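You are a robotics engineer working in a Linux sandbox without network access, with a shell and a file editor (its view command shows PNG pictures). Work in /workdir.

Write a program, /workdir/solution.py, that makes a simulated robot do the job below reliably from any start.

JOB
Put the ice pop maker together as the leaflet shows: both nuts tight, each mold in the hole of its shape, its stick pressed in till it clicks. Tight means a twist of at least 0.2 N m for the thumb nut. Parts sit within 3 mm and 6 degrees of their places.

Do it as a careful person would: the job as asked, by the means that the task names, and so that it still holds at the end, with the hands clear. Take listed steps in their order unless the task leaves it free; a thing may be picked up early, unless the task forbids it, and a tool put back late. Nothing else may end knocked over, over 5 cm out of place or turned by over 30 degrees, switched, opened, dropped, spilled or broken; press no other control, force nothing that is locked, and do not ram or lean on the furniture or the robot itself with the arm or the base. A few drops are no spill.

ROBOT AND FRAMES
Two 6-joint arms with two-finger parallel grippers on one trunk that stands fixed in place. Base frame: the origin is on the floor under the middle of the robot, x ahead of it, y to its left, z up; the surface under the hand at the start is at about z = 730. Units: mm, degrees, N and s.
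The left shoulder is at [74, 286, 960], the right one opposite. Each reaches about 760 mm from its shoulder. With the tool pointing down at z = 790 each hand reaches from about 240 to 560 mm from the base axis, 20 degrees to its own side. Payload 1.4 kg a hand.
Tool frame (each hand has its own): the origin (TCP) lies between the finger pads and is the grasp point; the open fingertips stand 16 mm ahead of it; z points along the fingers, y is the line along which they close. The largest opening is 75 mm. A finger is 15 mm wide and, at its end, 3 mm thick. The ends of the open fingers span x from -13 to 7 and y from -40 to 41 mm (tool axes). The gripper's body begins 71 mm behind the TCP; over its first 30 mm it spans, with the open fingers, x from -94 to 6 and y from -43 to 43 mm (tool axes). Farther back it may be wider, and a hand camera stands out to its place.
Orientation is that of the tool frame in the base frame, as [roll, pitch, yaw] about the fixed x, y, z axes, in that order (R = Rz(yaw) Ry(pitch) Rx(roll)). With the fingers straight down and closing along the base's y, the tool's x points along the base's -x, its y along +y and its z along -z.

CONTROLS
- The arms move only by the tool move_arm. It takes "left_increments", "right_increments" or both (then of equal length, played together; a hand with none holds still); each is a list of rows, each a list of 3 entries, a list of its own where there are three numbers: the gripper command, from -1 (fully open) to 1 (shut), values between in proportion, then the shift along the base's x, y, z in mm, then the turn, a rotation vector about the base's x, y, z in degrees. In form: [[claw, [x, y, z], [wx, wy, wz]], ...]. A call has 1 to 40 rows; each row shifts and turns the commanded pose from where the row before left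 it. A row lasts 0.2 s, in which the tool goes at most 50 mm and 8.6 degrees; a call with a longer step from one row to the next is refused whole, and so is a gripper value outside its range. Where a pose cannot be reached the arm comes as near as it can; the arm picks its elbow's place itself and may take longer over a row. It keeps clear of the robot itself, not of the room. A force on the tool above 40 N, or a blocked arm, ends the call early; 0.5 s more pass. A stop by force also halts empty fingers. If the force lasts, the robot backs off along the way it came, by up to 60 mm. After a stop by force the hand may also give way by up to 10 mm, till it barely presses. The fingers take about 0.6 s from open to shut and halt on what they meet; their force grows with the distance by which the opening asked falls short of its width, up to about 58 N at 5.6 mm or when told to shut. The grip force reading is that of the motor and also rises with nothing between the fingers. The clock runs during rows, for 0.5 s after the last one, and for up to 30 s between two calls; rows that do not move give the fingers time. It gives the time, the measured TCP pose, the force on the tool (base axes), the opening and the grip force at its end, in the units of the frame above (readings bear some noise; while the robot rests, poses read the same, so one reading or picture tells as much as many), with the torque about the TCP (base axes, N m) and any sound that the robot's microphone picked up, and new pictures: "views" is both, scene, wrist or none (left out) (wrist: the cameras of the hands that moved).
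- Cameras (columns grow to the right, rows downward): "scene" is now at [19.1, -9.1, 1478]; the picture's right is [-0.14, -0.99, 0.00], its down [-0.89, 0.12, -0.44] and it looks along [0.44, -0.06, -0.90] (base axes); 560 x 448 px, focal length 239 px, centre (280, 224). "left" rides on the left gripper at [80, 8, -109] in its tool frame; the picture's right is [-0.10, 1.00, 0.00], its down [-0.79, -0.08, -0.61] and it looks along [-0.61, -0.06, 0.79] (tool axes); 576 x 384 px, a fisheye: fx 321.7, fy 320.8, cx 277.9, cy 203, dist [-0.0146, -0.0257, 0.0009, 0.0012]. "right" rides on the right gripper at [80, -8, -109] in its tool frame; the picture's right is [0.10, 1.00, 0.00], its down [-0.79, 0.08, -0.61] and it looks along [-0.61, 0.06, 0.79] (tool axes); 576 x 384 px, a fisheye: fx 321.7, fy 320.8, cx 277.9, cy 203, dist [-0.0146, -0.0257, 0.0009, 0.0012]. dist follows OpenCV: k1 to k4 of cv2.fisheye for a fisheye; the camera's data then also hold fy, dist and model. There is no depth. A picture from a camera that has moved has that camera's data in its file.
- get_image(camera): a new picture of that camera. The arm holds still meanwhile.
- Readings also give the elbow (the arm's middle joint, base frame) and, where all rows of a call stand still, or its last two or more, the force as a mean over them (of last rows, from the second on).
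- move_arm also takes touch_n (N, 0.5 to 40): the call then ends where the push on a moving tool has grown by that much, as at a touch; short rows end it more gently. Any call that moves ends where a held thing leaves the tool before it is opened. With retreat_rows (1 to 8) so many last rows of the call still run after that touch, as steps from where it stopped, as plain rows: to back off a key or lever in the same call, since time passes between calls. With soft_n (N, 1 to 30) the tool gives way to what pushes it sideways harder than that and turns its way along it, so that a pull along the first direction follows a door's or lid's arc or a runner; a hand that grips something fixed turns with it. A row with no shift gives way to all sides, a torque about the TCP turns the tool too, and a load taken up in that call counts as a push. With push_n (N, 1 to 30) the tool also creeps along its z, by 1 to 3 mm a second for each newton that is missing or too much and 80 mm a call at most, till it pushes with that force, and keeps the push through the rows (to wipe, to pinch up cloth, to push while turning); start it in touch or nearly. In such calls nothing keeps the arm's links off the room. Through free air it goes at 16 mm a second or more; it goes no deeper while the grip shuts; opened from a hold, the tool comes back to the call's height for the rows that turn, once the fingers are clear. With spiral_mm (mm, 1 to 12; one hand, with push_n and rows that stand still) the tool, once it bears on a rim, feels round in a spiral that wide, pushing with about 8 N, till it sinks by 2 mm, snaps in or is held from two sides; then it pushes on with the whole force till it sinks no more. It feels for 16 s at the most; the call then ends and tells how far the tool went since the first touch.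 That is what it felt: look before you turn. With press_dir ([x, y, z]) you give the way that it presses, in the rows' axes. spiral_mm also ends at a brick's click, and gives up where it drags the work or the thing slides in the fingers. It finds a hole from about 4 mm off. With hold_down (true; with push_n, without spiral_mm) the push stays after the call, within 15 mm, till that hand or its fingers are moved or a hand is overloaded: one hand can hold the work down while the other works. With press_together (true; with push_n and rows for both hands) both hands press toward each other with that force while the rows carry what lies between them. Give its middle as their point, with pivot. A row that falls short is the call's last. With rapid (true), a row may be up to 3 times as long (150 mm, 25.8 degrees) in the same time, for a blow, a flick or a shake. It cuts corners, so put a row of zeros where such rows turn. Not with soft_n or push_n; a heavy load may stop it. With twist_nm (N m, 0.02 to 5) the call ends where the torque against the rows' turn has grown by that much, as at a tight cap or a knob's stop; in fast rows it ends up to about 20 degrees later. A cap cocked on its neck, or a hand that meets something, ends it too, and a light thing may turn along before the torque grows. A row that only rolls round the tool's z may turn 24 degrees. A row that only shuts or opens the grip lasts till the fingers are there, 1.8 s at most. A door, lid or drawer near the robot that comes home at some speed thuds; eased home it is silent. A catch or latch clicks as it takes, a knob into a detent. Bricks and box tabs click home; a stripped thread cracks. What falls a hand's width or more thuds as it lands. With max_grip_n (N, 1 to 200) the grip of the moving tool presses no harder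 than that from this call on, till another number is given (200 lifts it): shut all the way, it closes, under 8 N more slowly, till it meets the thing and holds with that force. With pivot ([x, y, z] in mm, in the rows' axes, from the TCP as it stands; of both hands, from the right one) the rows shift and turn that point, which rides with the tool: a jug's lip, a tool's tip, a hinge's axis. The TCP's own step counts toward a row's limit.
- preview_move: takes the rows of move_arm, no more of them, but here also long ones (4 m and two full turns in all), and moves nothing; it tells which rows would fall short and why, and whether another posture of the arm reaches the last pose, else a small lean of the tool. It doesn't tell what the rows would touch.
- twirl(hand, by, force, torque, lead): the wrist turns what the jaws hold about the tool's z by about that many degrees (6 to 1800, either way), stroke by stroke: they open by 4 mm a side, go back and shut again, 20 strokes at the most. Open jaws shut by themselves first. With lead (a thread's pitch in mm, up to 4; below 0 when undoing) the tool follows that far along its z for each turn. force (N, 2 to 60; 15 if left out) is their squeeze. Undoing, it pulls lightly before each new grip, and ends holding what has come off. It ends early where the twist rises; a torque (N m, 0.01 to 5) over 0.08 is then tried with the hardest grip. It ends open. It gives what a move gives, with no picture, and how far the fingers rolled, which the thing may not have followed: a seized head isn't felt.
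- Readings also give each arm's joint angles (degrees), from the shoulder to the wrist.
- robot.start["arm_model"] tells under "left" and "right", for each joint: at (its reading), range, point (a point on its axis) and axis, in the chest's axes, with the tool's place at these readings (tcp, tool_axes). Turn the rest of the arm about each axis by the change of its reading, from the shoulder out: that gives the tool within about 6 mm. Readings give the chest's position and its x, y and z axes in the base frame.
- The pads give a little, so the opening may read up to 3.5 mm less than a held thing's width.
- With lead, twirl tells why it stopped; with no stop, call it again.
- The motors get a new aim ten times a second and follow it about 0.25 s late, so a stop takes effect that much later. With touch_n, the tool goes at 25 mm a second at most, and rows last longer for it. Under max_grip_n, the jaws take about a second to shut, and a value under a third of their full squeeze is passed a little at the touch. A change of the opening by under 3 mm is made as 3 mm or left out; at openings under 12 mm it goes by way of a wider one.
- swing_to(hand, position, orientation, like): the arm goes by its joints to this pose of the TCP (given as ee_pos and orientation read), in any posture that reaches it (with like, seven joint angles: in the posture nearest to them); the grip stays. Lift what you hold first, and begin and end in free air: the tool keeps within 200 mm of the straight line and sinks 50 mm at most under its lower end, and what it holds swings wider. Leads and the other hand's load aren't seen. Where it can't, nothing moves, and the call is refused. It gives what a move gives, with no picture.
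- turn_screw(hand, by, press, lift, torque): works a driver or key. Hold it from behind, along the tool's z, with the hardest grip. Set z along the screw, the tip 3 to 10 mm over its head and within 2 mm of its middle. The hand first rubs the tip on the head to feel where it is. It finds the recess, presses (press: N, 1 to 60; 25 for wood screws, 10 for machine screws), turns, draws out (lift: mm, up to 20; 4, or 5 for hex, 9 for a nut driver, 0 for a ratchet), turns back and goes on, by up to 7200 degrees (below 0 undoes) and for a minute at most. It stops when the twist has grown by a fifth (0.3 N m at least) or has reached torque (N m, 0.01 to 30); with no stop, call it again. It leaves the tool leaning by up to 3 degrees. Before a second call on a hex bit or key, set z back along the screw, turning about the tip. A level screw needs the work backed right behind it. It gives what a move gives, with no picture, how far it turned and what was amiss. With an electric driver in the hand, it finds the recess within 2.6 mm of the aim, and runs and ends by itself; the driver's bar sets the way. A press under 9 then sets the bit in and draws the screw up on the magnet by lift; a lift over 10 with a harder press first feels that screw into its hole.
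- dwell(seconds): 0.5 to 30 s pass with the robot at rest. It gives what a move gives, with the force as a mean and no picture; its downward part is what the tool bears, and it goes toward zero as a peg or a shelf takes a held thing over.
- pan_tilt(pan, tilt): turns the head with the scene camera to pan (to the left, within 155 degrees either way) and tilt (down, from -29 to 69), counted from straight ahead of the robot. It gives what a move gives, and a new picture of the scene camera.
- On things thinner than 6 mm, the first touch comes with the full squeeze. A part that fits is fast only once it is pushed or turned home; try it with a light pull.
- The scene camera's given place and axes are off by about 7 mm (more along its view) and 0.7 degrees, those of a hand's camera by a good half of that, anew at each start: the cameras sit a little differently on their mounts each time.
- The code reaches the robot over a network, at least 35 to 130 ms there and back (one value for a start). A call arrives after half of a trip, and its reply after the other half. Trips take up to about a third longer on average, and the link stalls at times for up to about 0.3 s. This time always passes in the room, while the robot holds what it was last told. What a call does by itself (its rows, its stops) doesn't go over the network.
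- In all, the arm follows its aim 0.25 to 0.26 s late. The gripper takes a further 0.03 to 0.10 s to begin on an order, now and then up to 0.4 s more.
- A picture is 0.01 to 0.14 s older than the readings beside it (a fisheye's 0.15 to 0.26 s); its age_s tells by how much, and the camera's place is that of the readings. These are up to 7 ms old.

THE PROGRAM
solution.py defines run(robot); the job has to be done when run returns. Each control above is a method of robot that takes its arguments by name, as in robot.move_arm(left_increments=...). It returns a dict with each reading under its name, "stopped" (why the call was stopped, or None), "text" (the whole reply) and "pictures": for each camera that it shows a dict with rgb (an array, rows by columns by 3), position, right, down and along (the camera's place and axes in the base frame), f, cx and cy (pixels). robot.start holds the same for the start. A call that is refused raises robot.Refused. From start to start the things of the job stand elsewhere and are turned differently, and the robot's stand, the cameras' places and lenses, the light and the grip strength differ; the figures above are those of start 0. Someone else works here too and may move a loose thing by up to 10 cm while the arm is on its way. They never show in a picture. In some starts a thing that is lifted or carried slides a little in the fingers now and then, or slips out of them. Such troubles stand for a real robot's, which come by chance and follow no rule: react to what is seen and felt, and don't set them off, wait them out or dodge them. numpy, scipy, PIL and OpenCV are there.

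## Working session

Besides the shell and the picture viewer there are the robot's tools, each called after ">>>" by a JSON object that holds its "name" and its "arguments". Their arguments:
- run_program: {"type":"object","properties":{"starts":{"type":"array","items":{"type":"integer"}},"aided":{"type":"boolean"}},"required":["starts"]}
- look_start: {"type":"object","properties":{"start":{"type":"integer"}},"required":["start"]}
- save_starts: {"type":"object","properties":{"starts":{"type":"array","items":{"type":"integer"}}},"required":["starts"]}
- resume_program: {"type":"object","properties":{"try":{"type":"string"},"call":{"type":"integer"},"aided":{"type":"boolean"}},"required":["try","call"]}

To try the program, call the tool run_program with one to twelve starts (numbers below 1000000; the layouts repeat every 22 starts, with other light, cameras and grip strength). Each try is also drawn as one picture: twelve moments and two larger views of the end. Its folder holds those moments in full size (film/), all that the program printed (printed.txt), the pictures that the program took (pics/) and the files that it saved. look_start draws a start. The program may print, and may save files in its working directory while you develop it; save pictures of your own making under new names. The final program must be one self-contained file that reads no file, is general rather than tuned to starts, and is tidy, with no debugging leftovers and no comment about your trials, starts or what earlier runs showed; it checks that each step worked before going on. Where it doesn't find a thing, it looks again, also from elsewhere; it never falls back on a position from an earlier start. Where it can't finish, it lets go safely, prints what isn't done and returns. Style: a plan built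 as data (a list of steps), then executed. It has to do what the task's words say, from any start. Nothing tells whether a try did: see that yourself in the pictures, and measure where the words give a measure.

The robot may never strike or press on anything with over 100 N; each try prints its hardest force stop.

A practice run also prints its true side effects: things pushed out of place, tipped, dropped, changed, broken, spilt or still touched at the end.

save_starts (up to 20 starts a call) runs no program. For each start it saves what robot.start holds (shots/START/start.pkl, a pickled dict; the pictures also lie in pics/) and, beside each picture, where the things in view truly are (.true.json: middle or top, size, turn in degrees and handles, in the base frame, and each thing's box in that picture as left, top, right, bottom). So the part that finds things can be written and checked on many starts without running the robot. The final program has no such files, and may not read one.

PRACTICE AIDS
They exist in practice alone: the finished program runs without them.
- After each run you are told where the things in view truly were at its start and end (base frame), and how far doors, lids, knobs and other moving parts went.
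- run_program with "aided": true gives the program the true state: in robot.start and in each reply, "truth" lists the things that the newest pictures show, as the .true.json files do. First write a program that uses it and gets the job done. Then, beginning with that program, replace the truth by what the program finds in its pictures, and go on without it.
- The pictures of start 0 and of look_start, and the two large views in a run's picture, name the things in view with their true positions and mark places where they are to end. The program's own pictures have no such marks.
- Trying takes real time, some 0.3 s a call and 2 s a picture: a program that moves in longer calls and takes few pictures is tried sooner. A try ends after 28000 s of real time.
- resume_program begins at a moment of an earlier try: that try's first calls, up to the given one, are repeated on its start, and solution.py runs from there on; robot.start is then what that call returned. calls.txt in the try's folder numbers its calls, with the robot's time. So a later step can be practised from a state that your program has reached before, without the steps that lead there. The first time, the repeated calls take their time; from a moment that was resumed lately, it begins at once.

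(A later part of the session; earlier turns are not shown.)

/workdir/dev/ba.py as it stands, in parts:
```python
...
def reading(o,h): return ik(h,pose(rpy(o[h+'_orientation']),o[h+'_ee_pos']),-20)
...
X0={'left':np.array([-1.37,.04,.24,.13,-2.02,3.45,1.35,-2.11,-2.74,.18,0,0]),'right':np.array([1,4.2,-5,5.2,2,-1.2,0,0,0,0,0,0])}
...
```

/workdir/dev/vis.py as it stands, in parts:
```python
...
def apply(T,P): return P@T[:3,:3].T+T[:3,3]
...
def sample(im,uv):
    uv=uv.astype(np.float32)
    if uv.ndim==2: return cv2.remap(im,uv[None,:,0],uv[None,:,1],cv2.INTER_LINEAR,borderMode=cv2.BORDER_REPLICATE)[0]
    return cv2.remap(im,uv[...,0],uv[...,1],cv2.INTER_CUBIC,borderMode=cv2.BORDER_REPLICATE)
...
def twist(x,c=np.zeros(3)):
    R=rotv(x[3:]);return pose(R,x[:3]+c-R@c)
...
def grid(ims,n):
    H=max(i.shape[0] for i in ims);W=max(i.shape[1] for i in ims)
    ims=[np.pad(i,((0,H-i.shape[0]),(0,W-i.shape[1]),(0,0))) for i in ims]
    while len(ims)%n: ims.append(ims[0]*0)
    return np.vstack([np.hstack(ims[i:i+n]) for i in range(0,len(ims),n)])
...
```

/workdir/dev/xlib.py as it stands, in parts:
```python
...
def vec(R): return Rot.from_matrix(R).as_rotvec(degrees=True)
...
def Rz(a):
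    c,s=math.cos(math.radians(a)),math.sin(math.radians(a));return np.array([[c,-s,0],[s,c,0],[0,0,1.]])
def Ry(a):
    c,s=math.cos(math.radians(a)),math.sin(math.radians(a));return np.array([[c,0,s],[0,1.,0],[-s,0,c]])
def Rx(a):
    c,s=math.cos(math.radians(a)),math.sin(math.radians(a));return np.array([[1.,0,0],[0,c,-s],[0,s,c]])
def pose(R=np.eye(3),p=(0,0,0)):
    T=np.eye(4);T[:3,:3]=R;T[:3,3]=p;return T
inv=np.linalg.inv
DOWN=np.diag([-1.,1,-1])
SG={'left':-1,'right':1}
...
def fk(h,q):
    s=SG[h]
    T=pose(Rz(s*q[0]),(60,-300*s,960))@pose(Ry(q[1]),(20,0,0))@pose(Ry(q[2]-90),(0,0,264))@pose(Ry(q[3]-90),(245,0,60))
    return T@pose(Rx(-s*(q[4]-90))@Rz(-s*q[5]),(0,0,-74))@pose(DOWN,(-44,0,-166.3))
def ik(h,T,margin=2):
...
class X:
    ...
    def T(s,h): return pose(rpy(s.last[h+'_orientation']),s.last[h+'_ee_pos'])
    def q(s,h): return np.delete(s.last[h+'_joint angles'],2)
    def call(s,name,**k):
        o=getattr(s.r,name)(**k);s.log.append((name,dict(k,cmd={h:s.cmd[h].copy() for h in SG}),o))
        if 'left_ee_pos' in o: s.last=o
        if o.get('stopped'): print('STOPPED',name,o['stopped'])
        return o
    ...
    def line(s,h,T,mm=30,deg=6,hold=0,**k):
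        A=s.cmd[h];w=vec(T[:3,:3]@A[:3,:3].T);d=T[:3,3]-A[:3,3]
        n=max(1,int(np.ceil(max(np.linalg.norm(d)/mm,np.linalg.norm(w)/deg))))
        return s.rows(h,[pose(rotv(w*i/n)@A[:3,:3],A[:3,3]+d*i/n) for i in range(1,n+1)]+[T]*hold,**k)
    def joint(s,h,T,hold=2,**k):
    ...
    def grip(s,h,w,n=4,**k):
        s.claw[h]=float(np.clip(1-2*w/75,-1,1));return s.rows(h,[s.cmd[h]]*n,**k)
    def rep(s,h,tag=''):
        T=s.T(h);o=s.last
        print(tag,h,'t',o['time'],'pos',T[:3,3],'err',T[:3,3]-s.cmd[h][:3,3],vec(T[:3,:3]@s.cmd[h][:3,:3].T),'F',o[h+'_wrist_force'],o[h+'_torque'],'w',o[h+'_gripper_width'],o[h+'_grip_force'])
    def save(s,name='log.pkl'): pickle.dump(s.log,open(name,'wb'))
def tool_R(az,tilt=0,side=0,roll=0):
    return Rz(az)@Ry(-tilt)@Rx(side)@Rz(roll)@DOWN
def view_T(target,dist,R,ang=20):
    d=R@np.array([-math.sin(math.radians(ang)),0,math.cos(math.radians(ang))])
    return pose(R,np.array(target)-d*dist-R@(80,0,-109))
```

View /workdir/v/a.png

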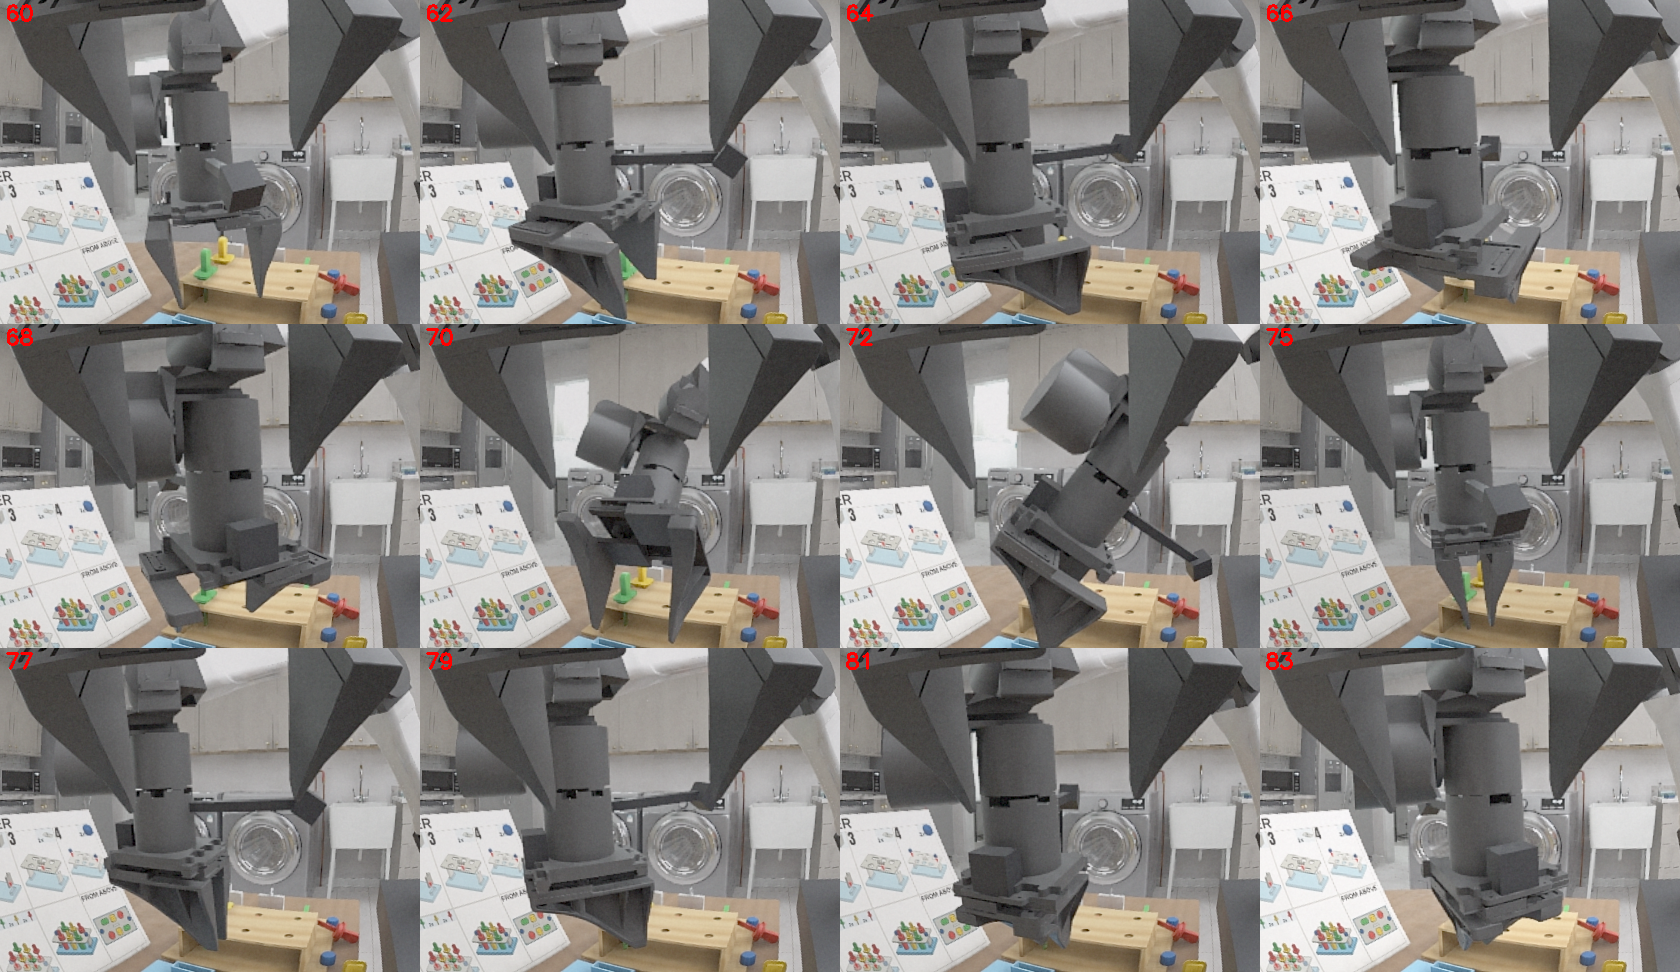

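```bash
cd /workdir; cat > dev/e3.py <<'E'
def run(robot):
    x=X(robot)
    PARK={'left':pose(tool_R(20),(330,400,1000)),'right':pose(tool_R(-30),(300,-520,1000))}
    for h in SG: x.joint(h,PARK[h])
    x.joint('left',pose(tool_R(-30,10),(380,100,930)),views='wrist')
    for w in (55,35,15,0,75): x.grip('left',w,5,views='wrist')
    x.joint('left',view_T((360,-60,945),230,Rz(-60)@Ry(-70)@DOWN,14))
    for w in (75,10):
        x.grip('right',w)
        for yaw in (30,-60,120):
            R=Rz(yaw)@DOWN
            if x.joint('right',pose(R,np.array((360,-60,905))+R@(30,0,0))) is not None: x.call('get_image',camera='left');print(len(x.log)-1,w,yaw)
    x.joint('right',PARK['right']);x.joint('left',PARK['left'])
    x.joint('right',pose(tool_R(30,10),(380,-130,930)),views='wrist')
    for w in (75,55,35,15,0): x.grip('right',w,5,views='wrist')
    x.grip('left',30);x.grip('right',5)
    # how near may the hands come
    x.joint('right',pose(Rx(50)@Rz(90)@DOWN,(350,-60,930)));x.rep('right')
    x.joint('left',pose(Rx(-50)@DOWN,(350,90,930)));x.rep('left')
    for d in (100,80,60,50,40,30,20):
        o=x.line('left',pose(Rx(-50)@DOWN,(350,d-60,930)),hold=1);print(d,x.T('left')[:3,3]-x.T('right')[:3,3],[v for k,v in o.items() if 'reach' in k])
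    x.call('get_image',camera='left');x.call('get_image',camera='right');x.call('get_image',camera='scene')
    x.save()
E
cat dev/xlib.py dev/e3.py > solution.py
```

```text
(no output)
```

>>> {"name": "run_program", "arguments": {"starts": [0]}}

```text
start 0: the program ran to its end; ended at 87 s after 45 calls; force stops 0; side effects: none; picture: runs/006_start0/film.png
truly, at the start (base frame, mm): freezer base middle [440.0, -65.0, 747.0], turned -90.0 degrees; end stand middle [390.0, -450.0, 782.0], turned -90.0 degrees; end stand middle [485.0, -450.0, 782.0], turned -90.0 degrees; mold plate middle [390.0, 310.0, 761.0], turned 0.0 degrees; round mold middle [300.0, 200.0, 782.0], turned 0.0 degrees; round mold middle [300.0, 138.0, 782.0], turned 0.0 degrees; square mold middle [390.0, 200.0, 782.0], turned 0.0 degrees; square mold middle [390.0, 138.0, 782.0], turned 0.0 degrees; flat mold middle [480.0, 200.0, 782.0], turned 0.0 degrees; flat mold middle [480.0, 138.0, 782.0], turned 0.0 degrees; thumb nut middle [253.0, -460.0, 747.0], turned -173.0 degrees; thumb nut middle [247.0, -303.0, 747.0], turned -158.0 degrees; round pop stick middle [397.0, -408.0, 762.0], turned -39.0 degrees; round pop stick middle [243.0, -398.0, 761.0], turned -180.0 degrees; square pop stick middle [465.0, -355.0, 800.0], turned -90.0 degrees; square pop stick middle [200.0, -249.0, 753.0], turned 176.0 degrees
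truly, at the end (base frame, mm): freezer base middle [440.0, -65.0, 747.0], turned -90.0 degrees; end stand middle [390.0, -450.0, 782.0], turned -90.0 degrees; end stand middle [485.0, -450.0, 782.0], turned -90.0 degrees; mold plate middle [390.0, 310.0, 761.0], turned 0.0 degrees; round mold middle [300.0, 200.0, 782.0], turned 0.0 degrees; round mold middle [300.0, 138.0, 782.0], turned 0.0 degrees; square mold middle [390.0, 200.0, 782.0], turned 0.0 degrees; square mold middle [390.0, 138.0, 782.0], turned 0.0 degrees; flat mold middle [480.0, 200.0, 782.0], turned 0.0 degrees; flat mold middle [480.0, 138.0, 782.0], turned 0.0 degrees; thumb nut middle [253.0, -460.0, 747.0], turned -173.0 degrees; thumb nut middle [247.0, -303.0, 747.0], turned -158.0 degrees; round pop stick middle [397.0, -408.0, 762.0], turned -39.0 degrees; round pop stick middle [243.0, -398.0, 761.0], turned -180.0 degrees; square pop stick middle [465.0, -355.0, 800.0], turned -90.0 degrees; square pop stick middle [200.0, -249.0, 753.0], turned 176.0 degrees
12 75 30
14 75 -60
16 75 120
19 10 30
21 10 -60
23 10 120
 right t 77.0 pos [350.5 -59.9 927. ] err [ 0.5  0.1 -3. ] [-0.6   0.26  0.01] F [1.1, 0.2, 0.3] [-0.03, 0.05, -0.03] w 6.1 0.1
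 left t 80.0 pos [352.2  91.4 932.4] err [2.2 1.4 2.4] [ 0.4 -0.6  0.2] F [0.2, 0.6, 0.4] [0.05, -0.03, 0.02] w 30.2 0.0
100 [ -1.3 102.6   2.7] []
80 [-2.7 82.   3.7] []
60 [-1.2 61.8  3.8] []
50 [-1.3 51.1  3.8] []
40 [-1.6 41.1  2.9] []
30 [-1.8 31.2  2.8] []
20 [-1.5 23.2  3.1] []
```

```bash
cd /workdir
cat > dev/t9.py <<'E'
from ba import *
from scipy.optimize import least_squares
X={}
for h in SG:
    V=[c for c in views if c.h==h];mount=V[0].mount
    f=lambda x,q: fk(h,q+x[:6])@twist(x[6:])@mount
    def res(x): return np.concatenate([np.r_[apply(f(x,c.q),np.array([0,0,200.]))-apply(c.T,np.array([0,0,200.])),vec(f(x,c.q)[:3,:3]@c.T[:3,:3].T)*3] for c in V]+[x[6:]/[4,4,4,.4,.4,.4]])
    x=least_squares(res,X0[h],loss='soft_l1').x;r=res(x)[:-6].reshape(-1,6);print(h,x,len(r),np.sqrt((r**2).mean(0)),np.median(abs(r),0));X[h]=(x,mount)
pickle.dump(X,open('dev/X0.pkl','wb'))
L6=pickle.load(open('runs/006_start0/log.pkl','rb'));ims=[]
def plane(cam,T,o,ax,rng,sc=4,g=.6):
    A,B=np.meshgrid(np.arange(*rng[0],1/sc),np.arange(*rng[1],1/sc));P=np.zeros((A.size,3))+o;P[:,ax[0]]=A.ravel();P[:,ax[1]]=B.ravel()
    im=sample((255*(cam.rgb[...,::-1]/255.)**g).astype(np.uint8),cam.px(apply(T,P)).reshape(*A.shape,2))
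    for a in range(*rng[0],10):
        for b in range(*rng[1],10): cv2.circle(im,((a-rng[0][0])*sc,(b-rng[1][0])*sc),2 if a%50==0 and b%50==0 else 1,(0,0,255) if a==0 or b==0 else (255,0,255),-1)
    return im
def get(i,h='left'):
    o=L6[i][2] if 'left_ee_pos' in L6[i][2] else L6[i-1][2];cam=Cam(L6[i][2]['pictures'][h]);x,m=X[h];cam.T=fk(h,reading(o,h)+x[:6])@twist(x[6:])@m
    return cam,{g:fk(g,reading(o,g)+X[g][0][:6]) for g in SG}
cam,T=get(19);print(apply(inv(T['right']),cam.T[:3,3]));ims.append(plane(cam,T['right'],(0,0,0),(0,2),((-110,110),(-150,30)),3))
cam,T=get(14);print(apply(inv(T['right']),cam.T[:3,3]));ims.append(plane(cam,T['right'],(-5,0,0),(1,2),((-80,80),(-150,30)),3))
cam,T=get(16);print(apply(inv(T['right']),cam.T[:3,3]));ims.append(plane(cam,T['right'],(-5,0,0),(1,2),((-80,80),(-150,30)),3))
cam,T=get(3);ims.append(plane(cam,T['left'],(0,-37.5,0),(0,2),((-110,20),(-90,30)),4))
cam,T=get(3);ims.append(plane(cam,T['left'],(0,37.5,0),(0,2),((-110,20),(-90,30)),4))
cam,T=get(3);ims.append(plane(cam,T['left'],(0,0,0),(1,2),((-80,80),(-90,30)),4))
cv2.imwrite('v/a.png',grid(ims,3))
E
python3 dev/t9.py
```

```text
left [-1.48 -0.09  0.23  0.18 -2.21  3.43  1.72 -2.06 -3.43  0.23 -0.14  0.01] 35 [1.37 1.28 1.17 0.95 0.83 0.5 ] [0.76 1.16 0.71 0.54 0.47 0.39]
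right [ 0.85  2.58 -2.93  4.39  2.27 -1.3   0.62  2.64 -0.93 -0.09  0.14 -0.02] 35 [5.36 6.86 3.65 1.24 0.89 0.45] [3.01 4.88 2.78 0.56 0.56 0.31]
[-48.62 233.57 -75.06]
[209.01  65.79 -90.67]
[-264.52  -11.02  -75.81]
```

View /workdir/v/a.png

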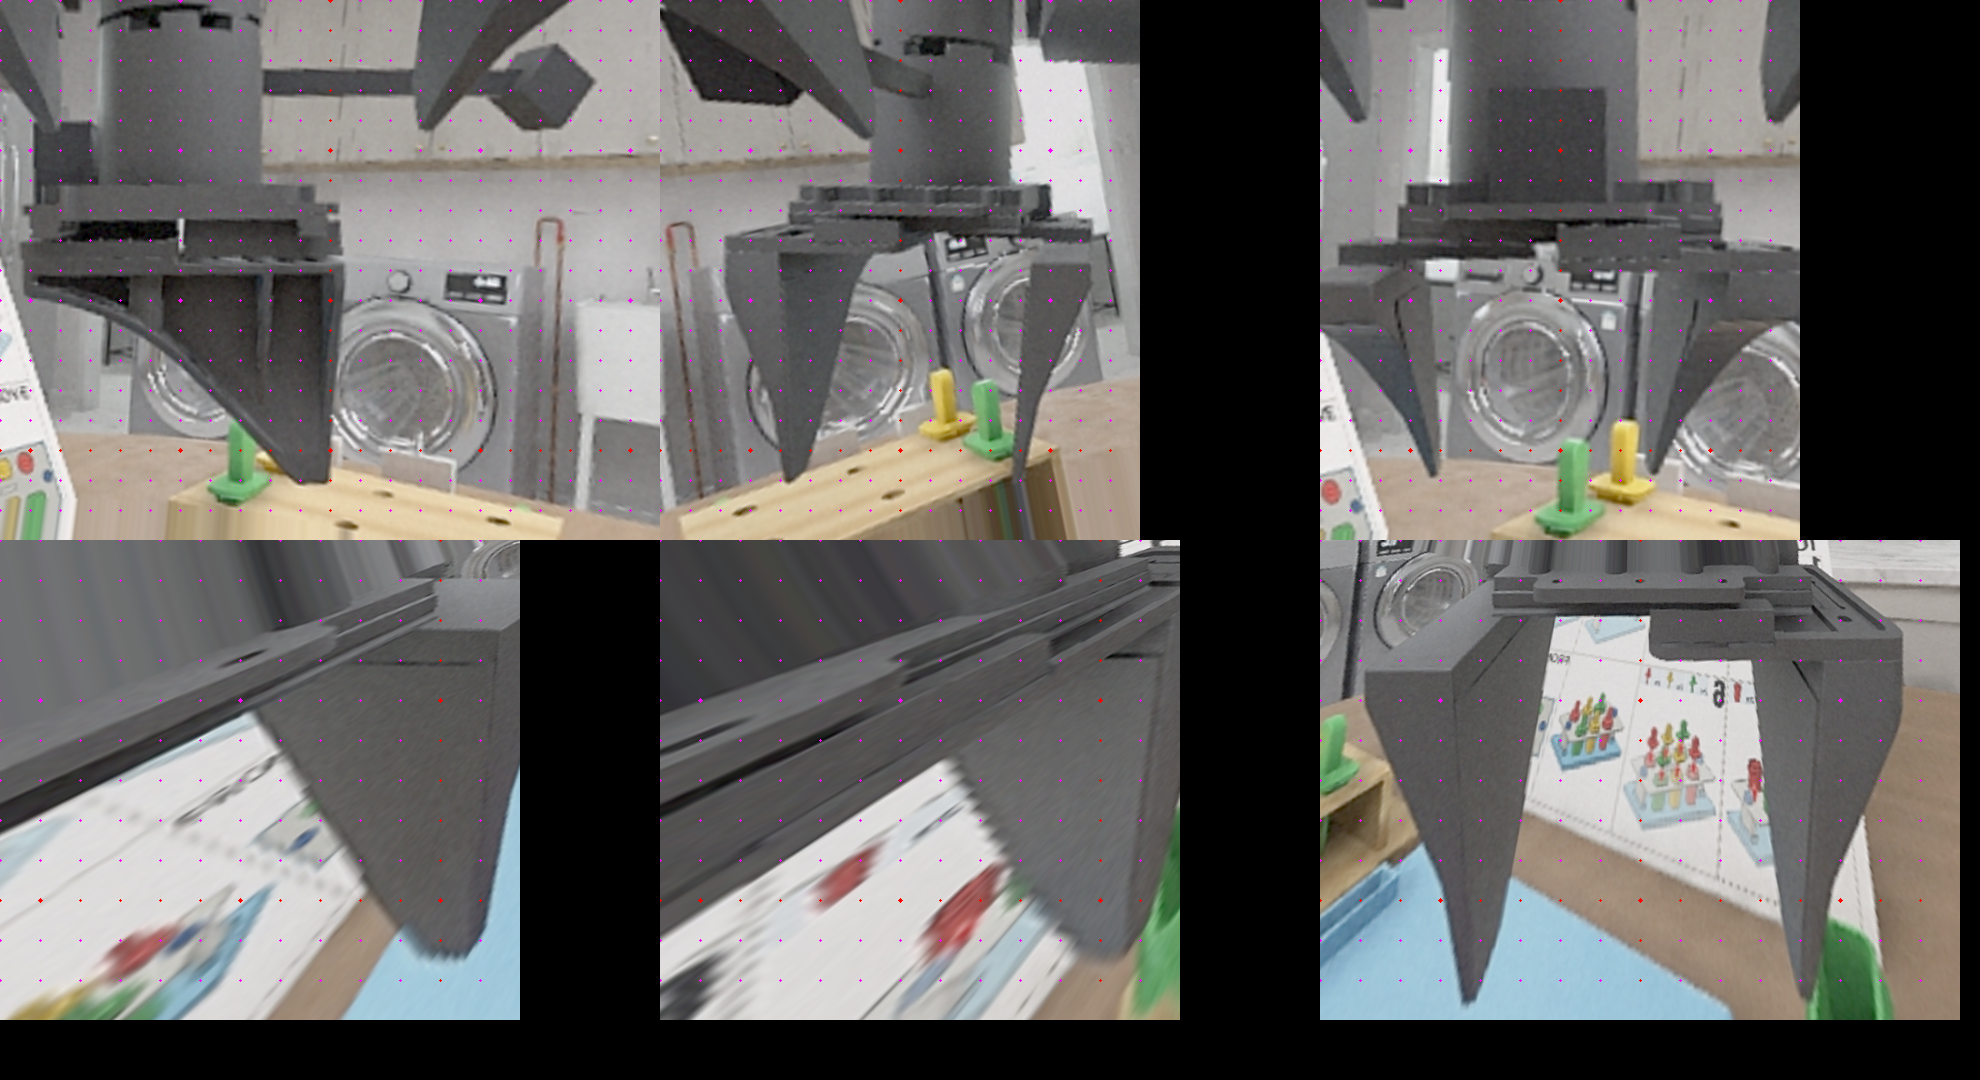

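```bash
cd /workdir
cat > dev/t10.py <<'E'
from ba import *
from scipy.optimize import least_squares
for h in SG:
    V=[c for c in views if c.h==h];mount=V[0].mount
    def rot_about(T,p,w): return twist(np.r_[0,0,0,w],p)@T
    def m_joint(x,q): return fk(h,q+x[:6])
    def m_keep(x,q): return pose(fk(h,q+x[:6])[:3,:3],fk(h,q)[:3,3])
    def m_both(x,q): return pose(fk(h,q+x[:6])[:3,:3],fk(h,q+x[6:12])[:3,3])
    def m_tool(x,q): return fk(h,q+x[:6])@twist(x[6:12])
    def m_base(x,q): return twist(x[6:12],np.array([60,-300*SG[h],960]))@fk(h,q+x[:6])
    def m_all(x,q): return twist(x[6:12],np.array([60,-300*SG[h],960]))@fk(h,q+x[:6])@twist(x[12:18])
    for f,n in ((m_joint,6),(m_keep,6),(m_both,12),(m_tool,12),(m_base,12),(m_all,18)):
        def res(x,pr=1):
            out=[]
            for c in V:
                T=f(x[6:],c.q)@twist(x[:6])@mount;out.append(np.r_[apply(T,np.array([0,0,200.]))-apply(c.T,np.array([0,0,200.])),vec(T[:3,:3]@c.T[:3,:3].T)*3])
            return np.concatenate(out+[x[:6]/[3,3,3,.3,.3,.3],x[6:]/30]*pr)
        x=least_squares(res,np.zeros(6+n),loss='soft_l1').x;r=res(x,0).reshape(-1,6);print(h,f.__name__,'rms',np.sqrt((r**2).mean(0)),'med',np.median(abs(r),0),'\n     ',x)
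    if h=='right':
        for c in V[::2]:
            T=c.T@inv(mount);T0=fk(h,c.q);print(c.tag,c.q.round(),T[:3,3]-T0[:3,3],vec(T[:3,:3]@T0[:3,:3].T),ik(h,T,-30)-c.q)
E
python3 dev/t10.py
```

```text
left m_joint rms [1.37 1.28 1.18 0.95 0.82 0.5 ] med [0.78 1.15 0.71 0.55 0.46 0.39] 
      [ 1.71 -2.05 -3.39  0.22 -0.14  0.01 -1.49 -0.1   0.23  0.19 -2.21  3.43]
left m_keep rms [1.61 3.71 2.31 0.99 0.71 0.51] med [1.27 2.59 1.45 0.62 0.38 0.34] 
      [ 2.58 -3.26 -3.54  0.29 -0.06 -0.   -1.38  0.07  0.07  0.06 -2.08  3.53]
left m_both rms [1.28 1.29 0.95 1.   0.62 0.47] med [0.54 0.85 0.72 0.83 0.41 0.35] 
      [ 1.28 -0.27 -3.56  0.17 -0.04 -0.   -1.19  0.04  0.04  0.04 -2.2   3.71 -1.62  0.43 -0.4   0.96 -2.57  5.54]
left m_tool rms [1.37 1.28 1.17 0.95 0.83 0.5 ] med [0.74 1.14 0.7  0.52 0.48 0.39] 
      [ 0.02 -0.03 -0.03  0.   -0.   -0.   -1.48 -0.08  0.24  0.17 -2.2   2.72  1.68 -2.62 -3.47  0.24 -0.15 -0.7 ]
left m_base rms [0.56 0.83 0.43 0.53 0.55 0.39] med [0.33 0.67 0.31 0.45 0.46 0.34] 
      [ 1.36 -1.49 -4.7   0.12 -0.14  0.01 -0.46  0.91  0.56 -0.21 -2.65  4.05  1.63  4.12 -0.56  0.1  -1.18  0.46]
left m_all rms [0.55 0.83 0.43 0.53 0.56 0.39] med [0.37 0.69 0.31 0.46 0.47 0.34] 
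      [ 0.01 -0.02 -0.05  0.   -0.   -0.   -0.46  0.91  0.54 -0.18 -2.64  2.93  1.67  4.09 -0.81  0.1  -1.18  0.46  1.3  -2.36 -4.84  0.13 -0.16 -1.11]
right m_joint rms [5.37 6.86 3.65 1.23 0.9  0.45] med [3.01 4.89 2.78 0.56 0.56 0.31] 
      [ 0.62  2.62 -0.88 -0.09  0.13 -0.02  0.85  2.58 -2.93  4.4   2.27 -1.3 ]
right m_keep rms [3.03 7.83 5.44 0.99 0.94 0.47] med [1.77 5.87 4.81 0.59 0.48 0.31] 
      [ 4.7  -0.98 -0.41 -0.23  0.04  0.    0.52  1.41  1.39  1.37  2.41 -1.63]
right m_both rms [4.57 6.73 4.08 1.02 0.9  0.47] med [2.43 5.98 2.18 0.58 0.55 0.33] 
      [ 1.33 -0.61 -0.77 -0.23  0.06 -0.    0.49  1.39  1.37  1.36  2.41 -1.66 -0.04  1.97 -2.26  3.42  0.09  1.21]
right m_tool rms [5.36 6.87 3.66 1.24 0.89 0.45] med [3.01 4.87 2.79 0.56 0.55 0.31] 
      [ 0.01  0.02 -0.01 -0.    0.   -0.    0.85  2.58 -2.92  4.37  2.28 -0.02  0.67  1.67 -0.98 -0.1   0.15 -1.29]
right m_base rms [0.61 0.81 0.56 0.56 0.81 0.43] med [0.43 0.57 0.37 0.4  0.48 0.33] 
      [ 2.91 -1.32 -6.35 -0.22  0.08  0.01  0.32  0.43  0.91  3.62  2.12 -1.47 19.01  3.   -3.88 -0.46 -0.78  0.32]
right m_all rms [0.6  0.82 0.56 0.56 0.8  0.43] med [0.42 0.58 0.39 0.38 0.47 0.33] 
      [ 0.03 -0.01 -0.06 -0.    0.   -0.    0.31  0.43  0.91  3.62  2.13 -1.29 19.03  3.02 -4.01 -0.46 -0.78  0.33  2.87 -1.47 -6.39 -0.23  0.09 -0.16]
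('5', 0) [-44.  25.  80.  75.  91. -44.] [ 1.57 11.89  6.18] [1.55 4.34 2.18] [ 2.44  2.22 -3.73  5.75  1.82  0.32]
('5', 30) [ 34.  20. 100.  36.  98.  20.] [ -0.99 -13.92  -6.28] [-5.33  2.4   1.14] [-0.34  2.54 -2.9   4.91  2.33 -2.57]
('5', 32) [-39. -17. 136.  51.  88.  30.] [-3.74 14.92 -0.61] [0.68 4.46 2.06] [ 4.7   1.45 -1.09  3.6   2.48  2.28]
('5', 34) [-14.   2. 120.  39. 105.  29.] [-6.05  7.68 -1.66] [-1.25  4.93  1.67] [ 2.44  2.28 -2.41  4.69  2.41  0.05]
('5', 36) [-23.  -4. 133.   7.  76. -36.] [ -3.07   5.79 -11.72] [-0.93  4.69  0.42] [ 2.09  2.28 -1.71  3.53  3.07 -0.52]
('5', 38) [ 28.  16. 106.  52. 116. 104.] [-2.41 -4.79 -3.21] [-4.74  2.96  2.03] [ 0.7   3.   -3.31  4.39  2.67 -1.69]
('5', 40) [-33.   3. 126.  61.  84.  43.] [-1.71 11.83  5.37] [0.35 3.71 2.7 ] [ 3.73  1.38 -2.07  3.91  1.42  1.33]
('5', 42) [ -7.  43.  67.  77. 102. -32.] [2.8  3.02 9.8 ] [-1.52  4.53  2.4 ] [ 1.41  4.75 -8.79  8.22  2.1  -0.7 ]
('5', 44) [-28.  -3. 129.  10.  74. -18.] [ -3.39   7.27 -12.76] [-0.4   4.78  0.52] [ 2.11  2.14 -1.5   3.58  2.91 -0.49]
('5', 46) [  7.  12. 113.  42.  84.  80.] [-4.63 -1.25 -4.88] [-3.44  3.5   1.68] [ 1.2   2.63 -3.47  4.87  2.78 -1.03]
('5', 48) [ 44.  19. 106.  28. 106.  76.] [  0.58 -13.89 -12.46] [-5.92  1.47  1.1 ] [-0.4   2.41 -2.18  4.13  2.25 -2.86]
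('5', 50) [  3.  -7. 131.  65.  99.  89.] [-1.68  0.72  2.64] [-2.35  3.27  2.38] [ 2.19  3.03 -2.81  3.26  2.09  0.2 ]
('5', 52) [ 16.  -2. 123.  27. 123.  26.] [-4.32 -4.56 -5.12] [-4.05  4.29  0.69] [ 0.63  2.8  -2.25  3.81  2.26 -1.66]
('5', 54) [-18.  17.  98.  71. 112.  69.] [-0.84  9.83  4.96] [-0.49  4.52  2.19] [ 2.66  2.81 -3.83  5.52  1.68  0.8 ]
('4', 20) [-22.   7. 129.  45.  90. -22.] [-2.32  4.67  5.95] [-0.53  4.55  2.39] [ 2.46  2.3  -3.11  4.89  2.08  0.15]
('4', 22) [-20.  18. 103.  49.  87. -19.] [-4.44  5.33  2.51] [-0.81  4.72  1.93] [ 1.78  2.34 -3.52  5.4   2.25 -0.46]
('4', 24) [  4.  22. 112.  39. 125.   5.] [-2.31 -0.96  7.64] [-2.54  4.94  1.48] [ 0.85  2.39 -3.96  6.13  2.05 -0.99]
('4', 26) [-24.   9. 121.  20.  88.  -3.] [-6.23  7.6  -5.87] [-0.58  5.02  0.93] [ 1.98  1.93 -2.22  4.7   2.67 -0.19]
```

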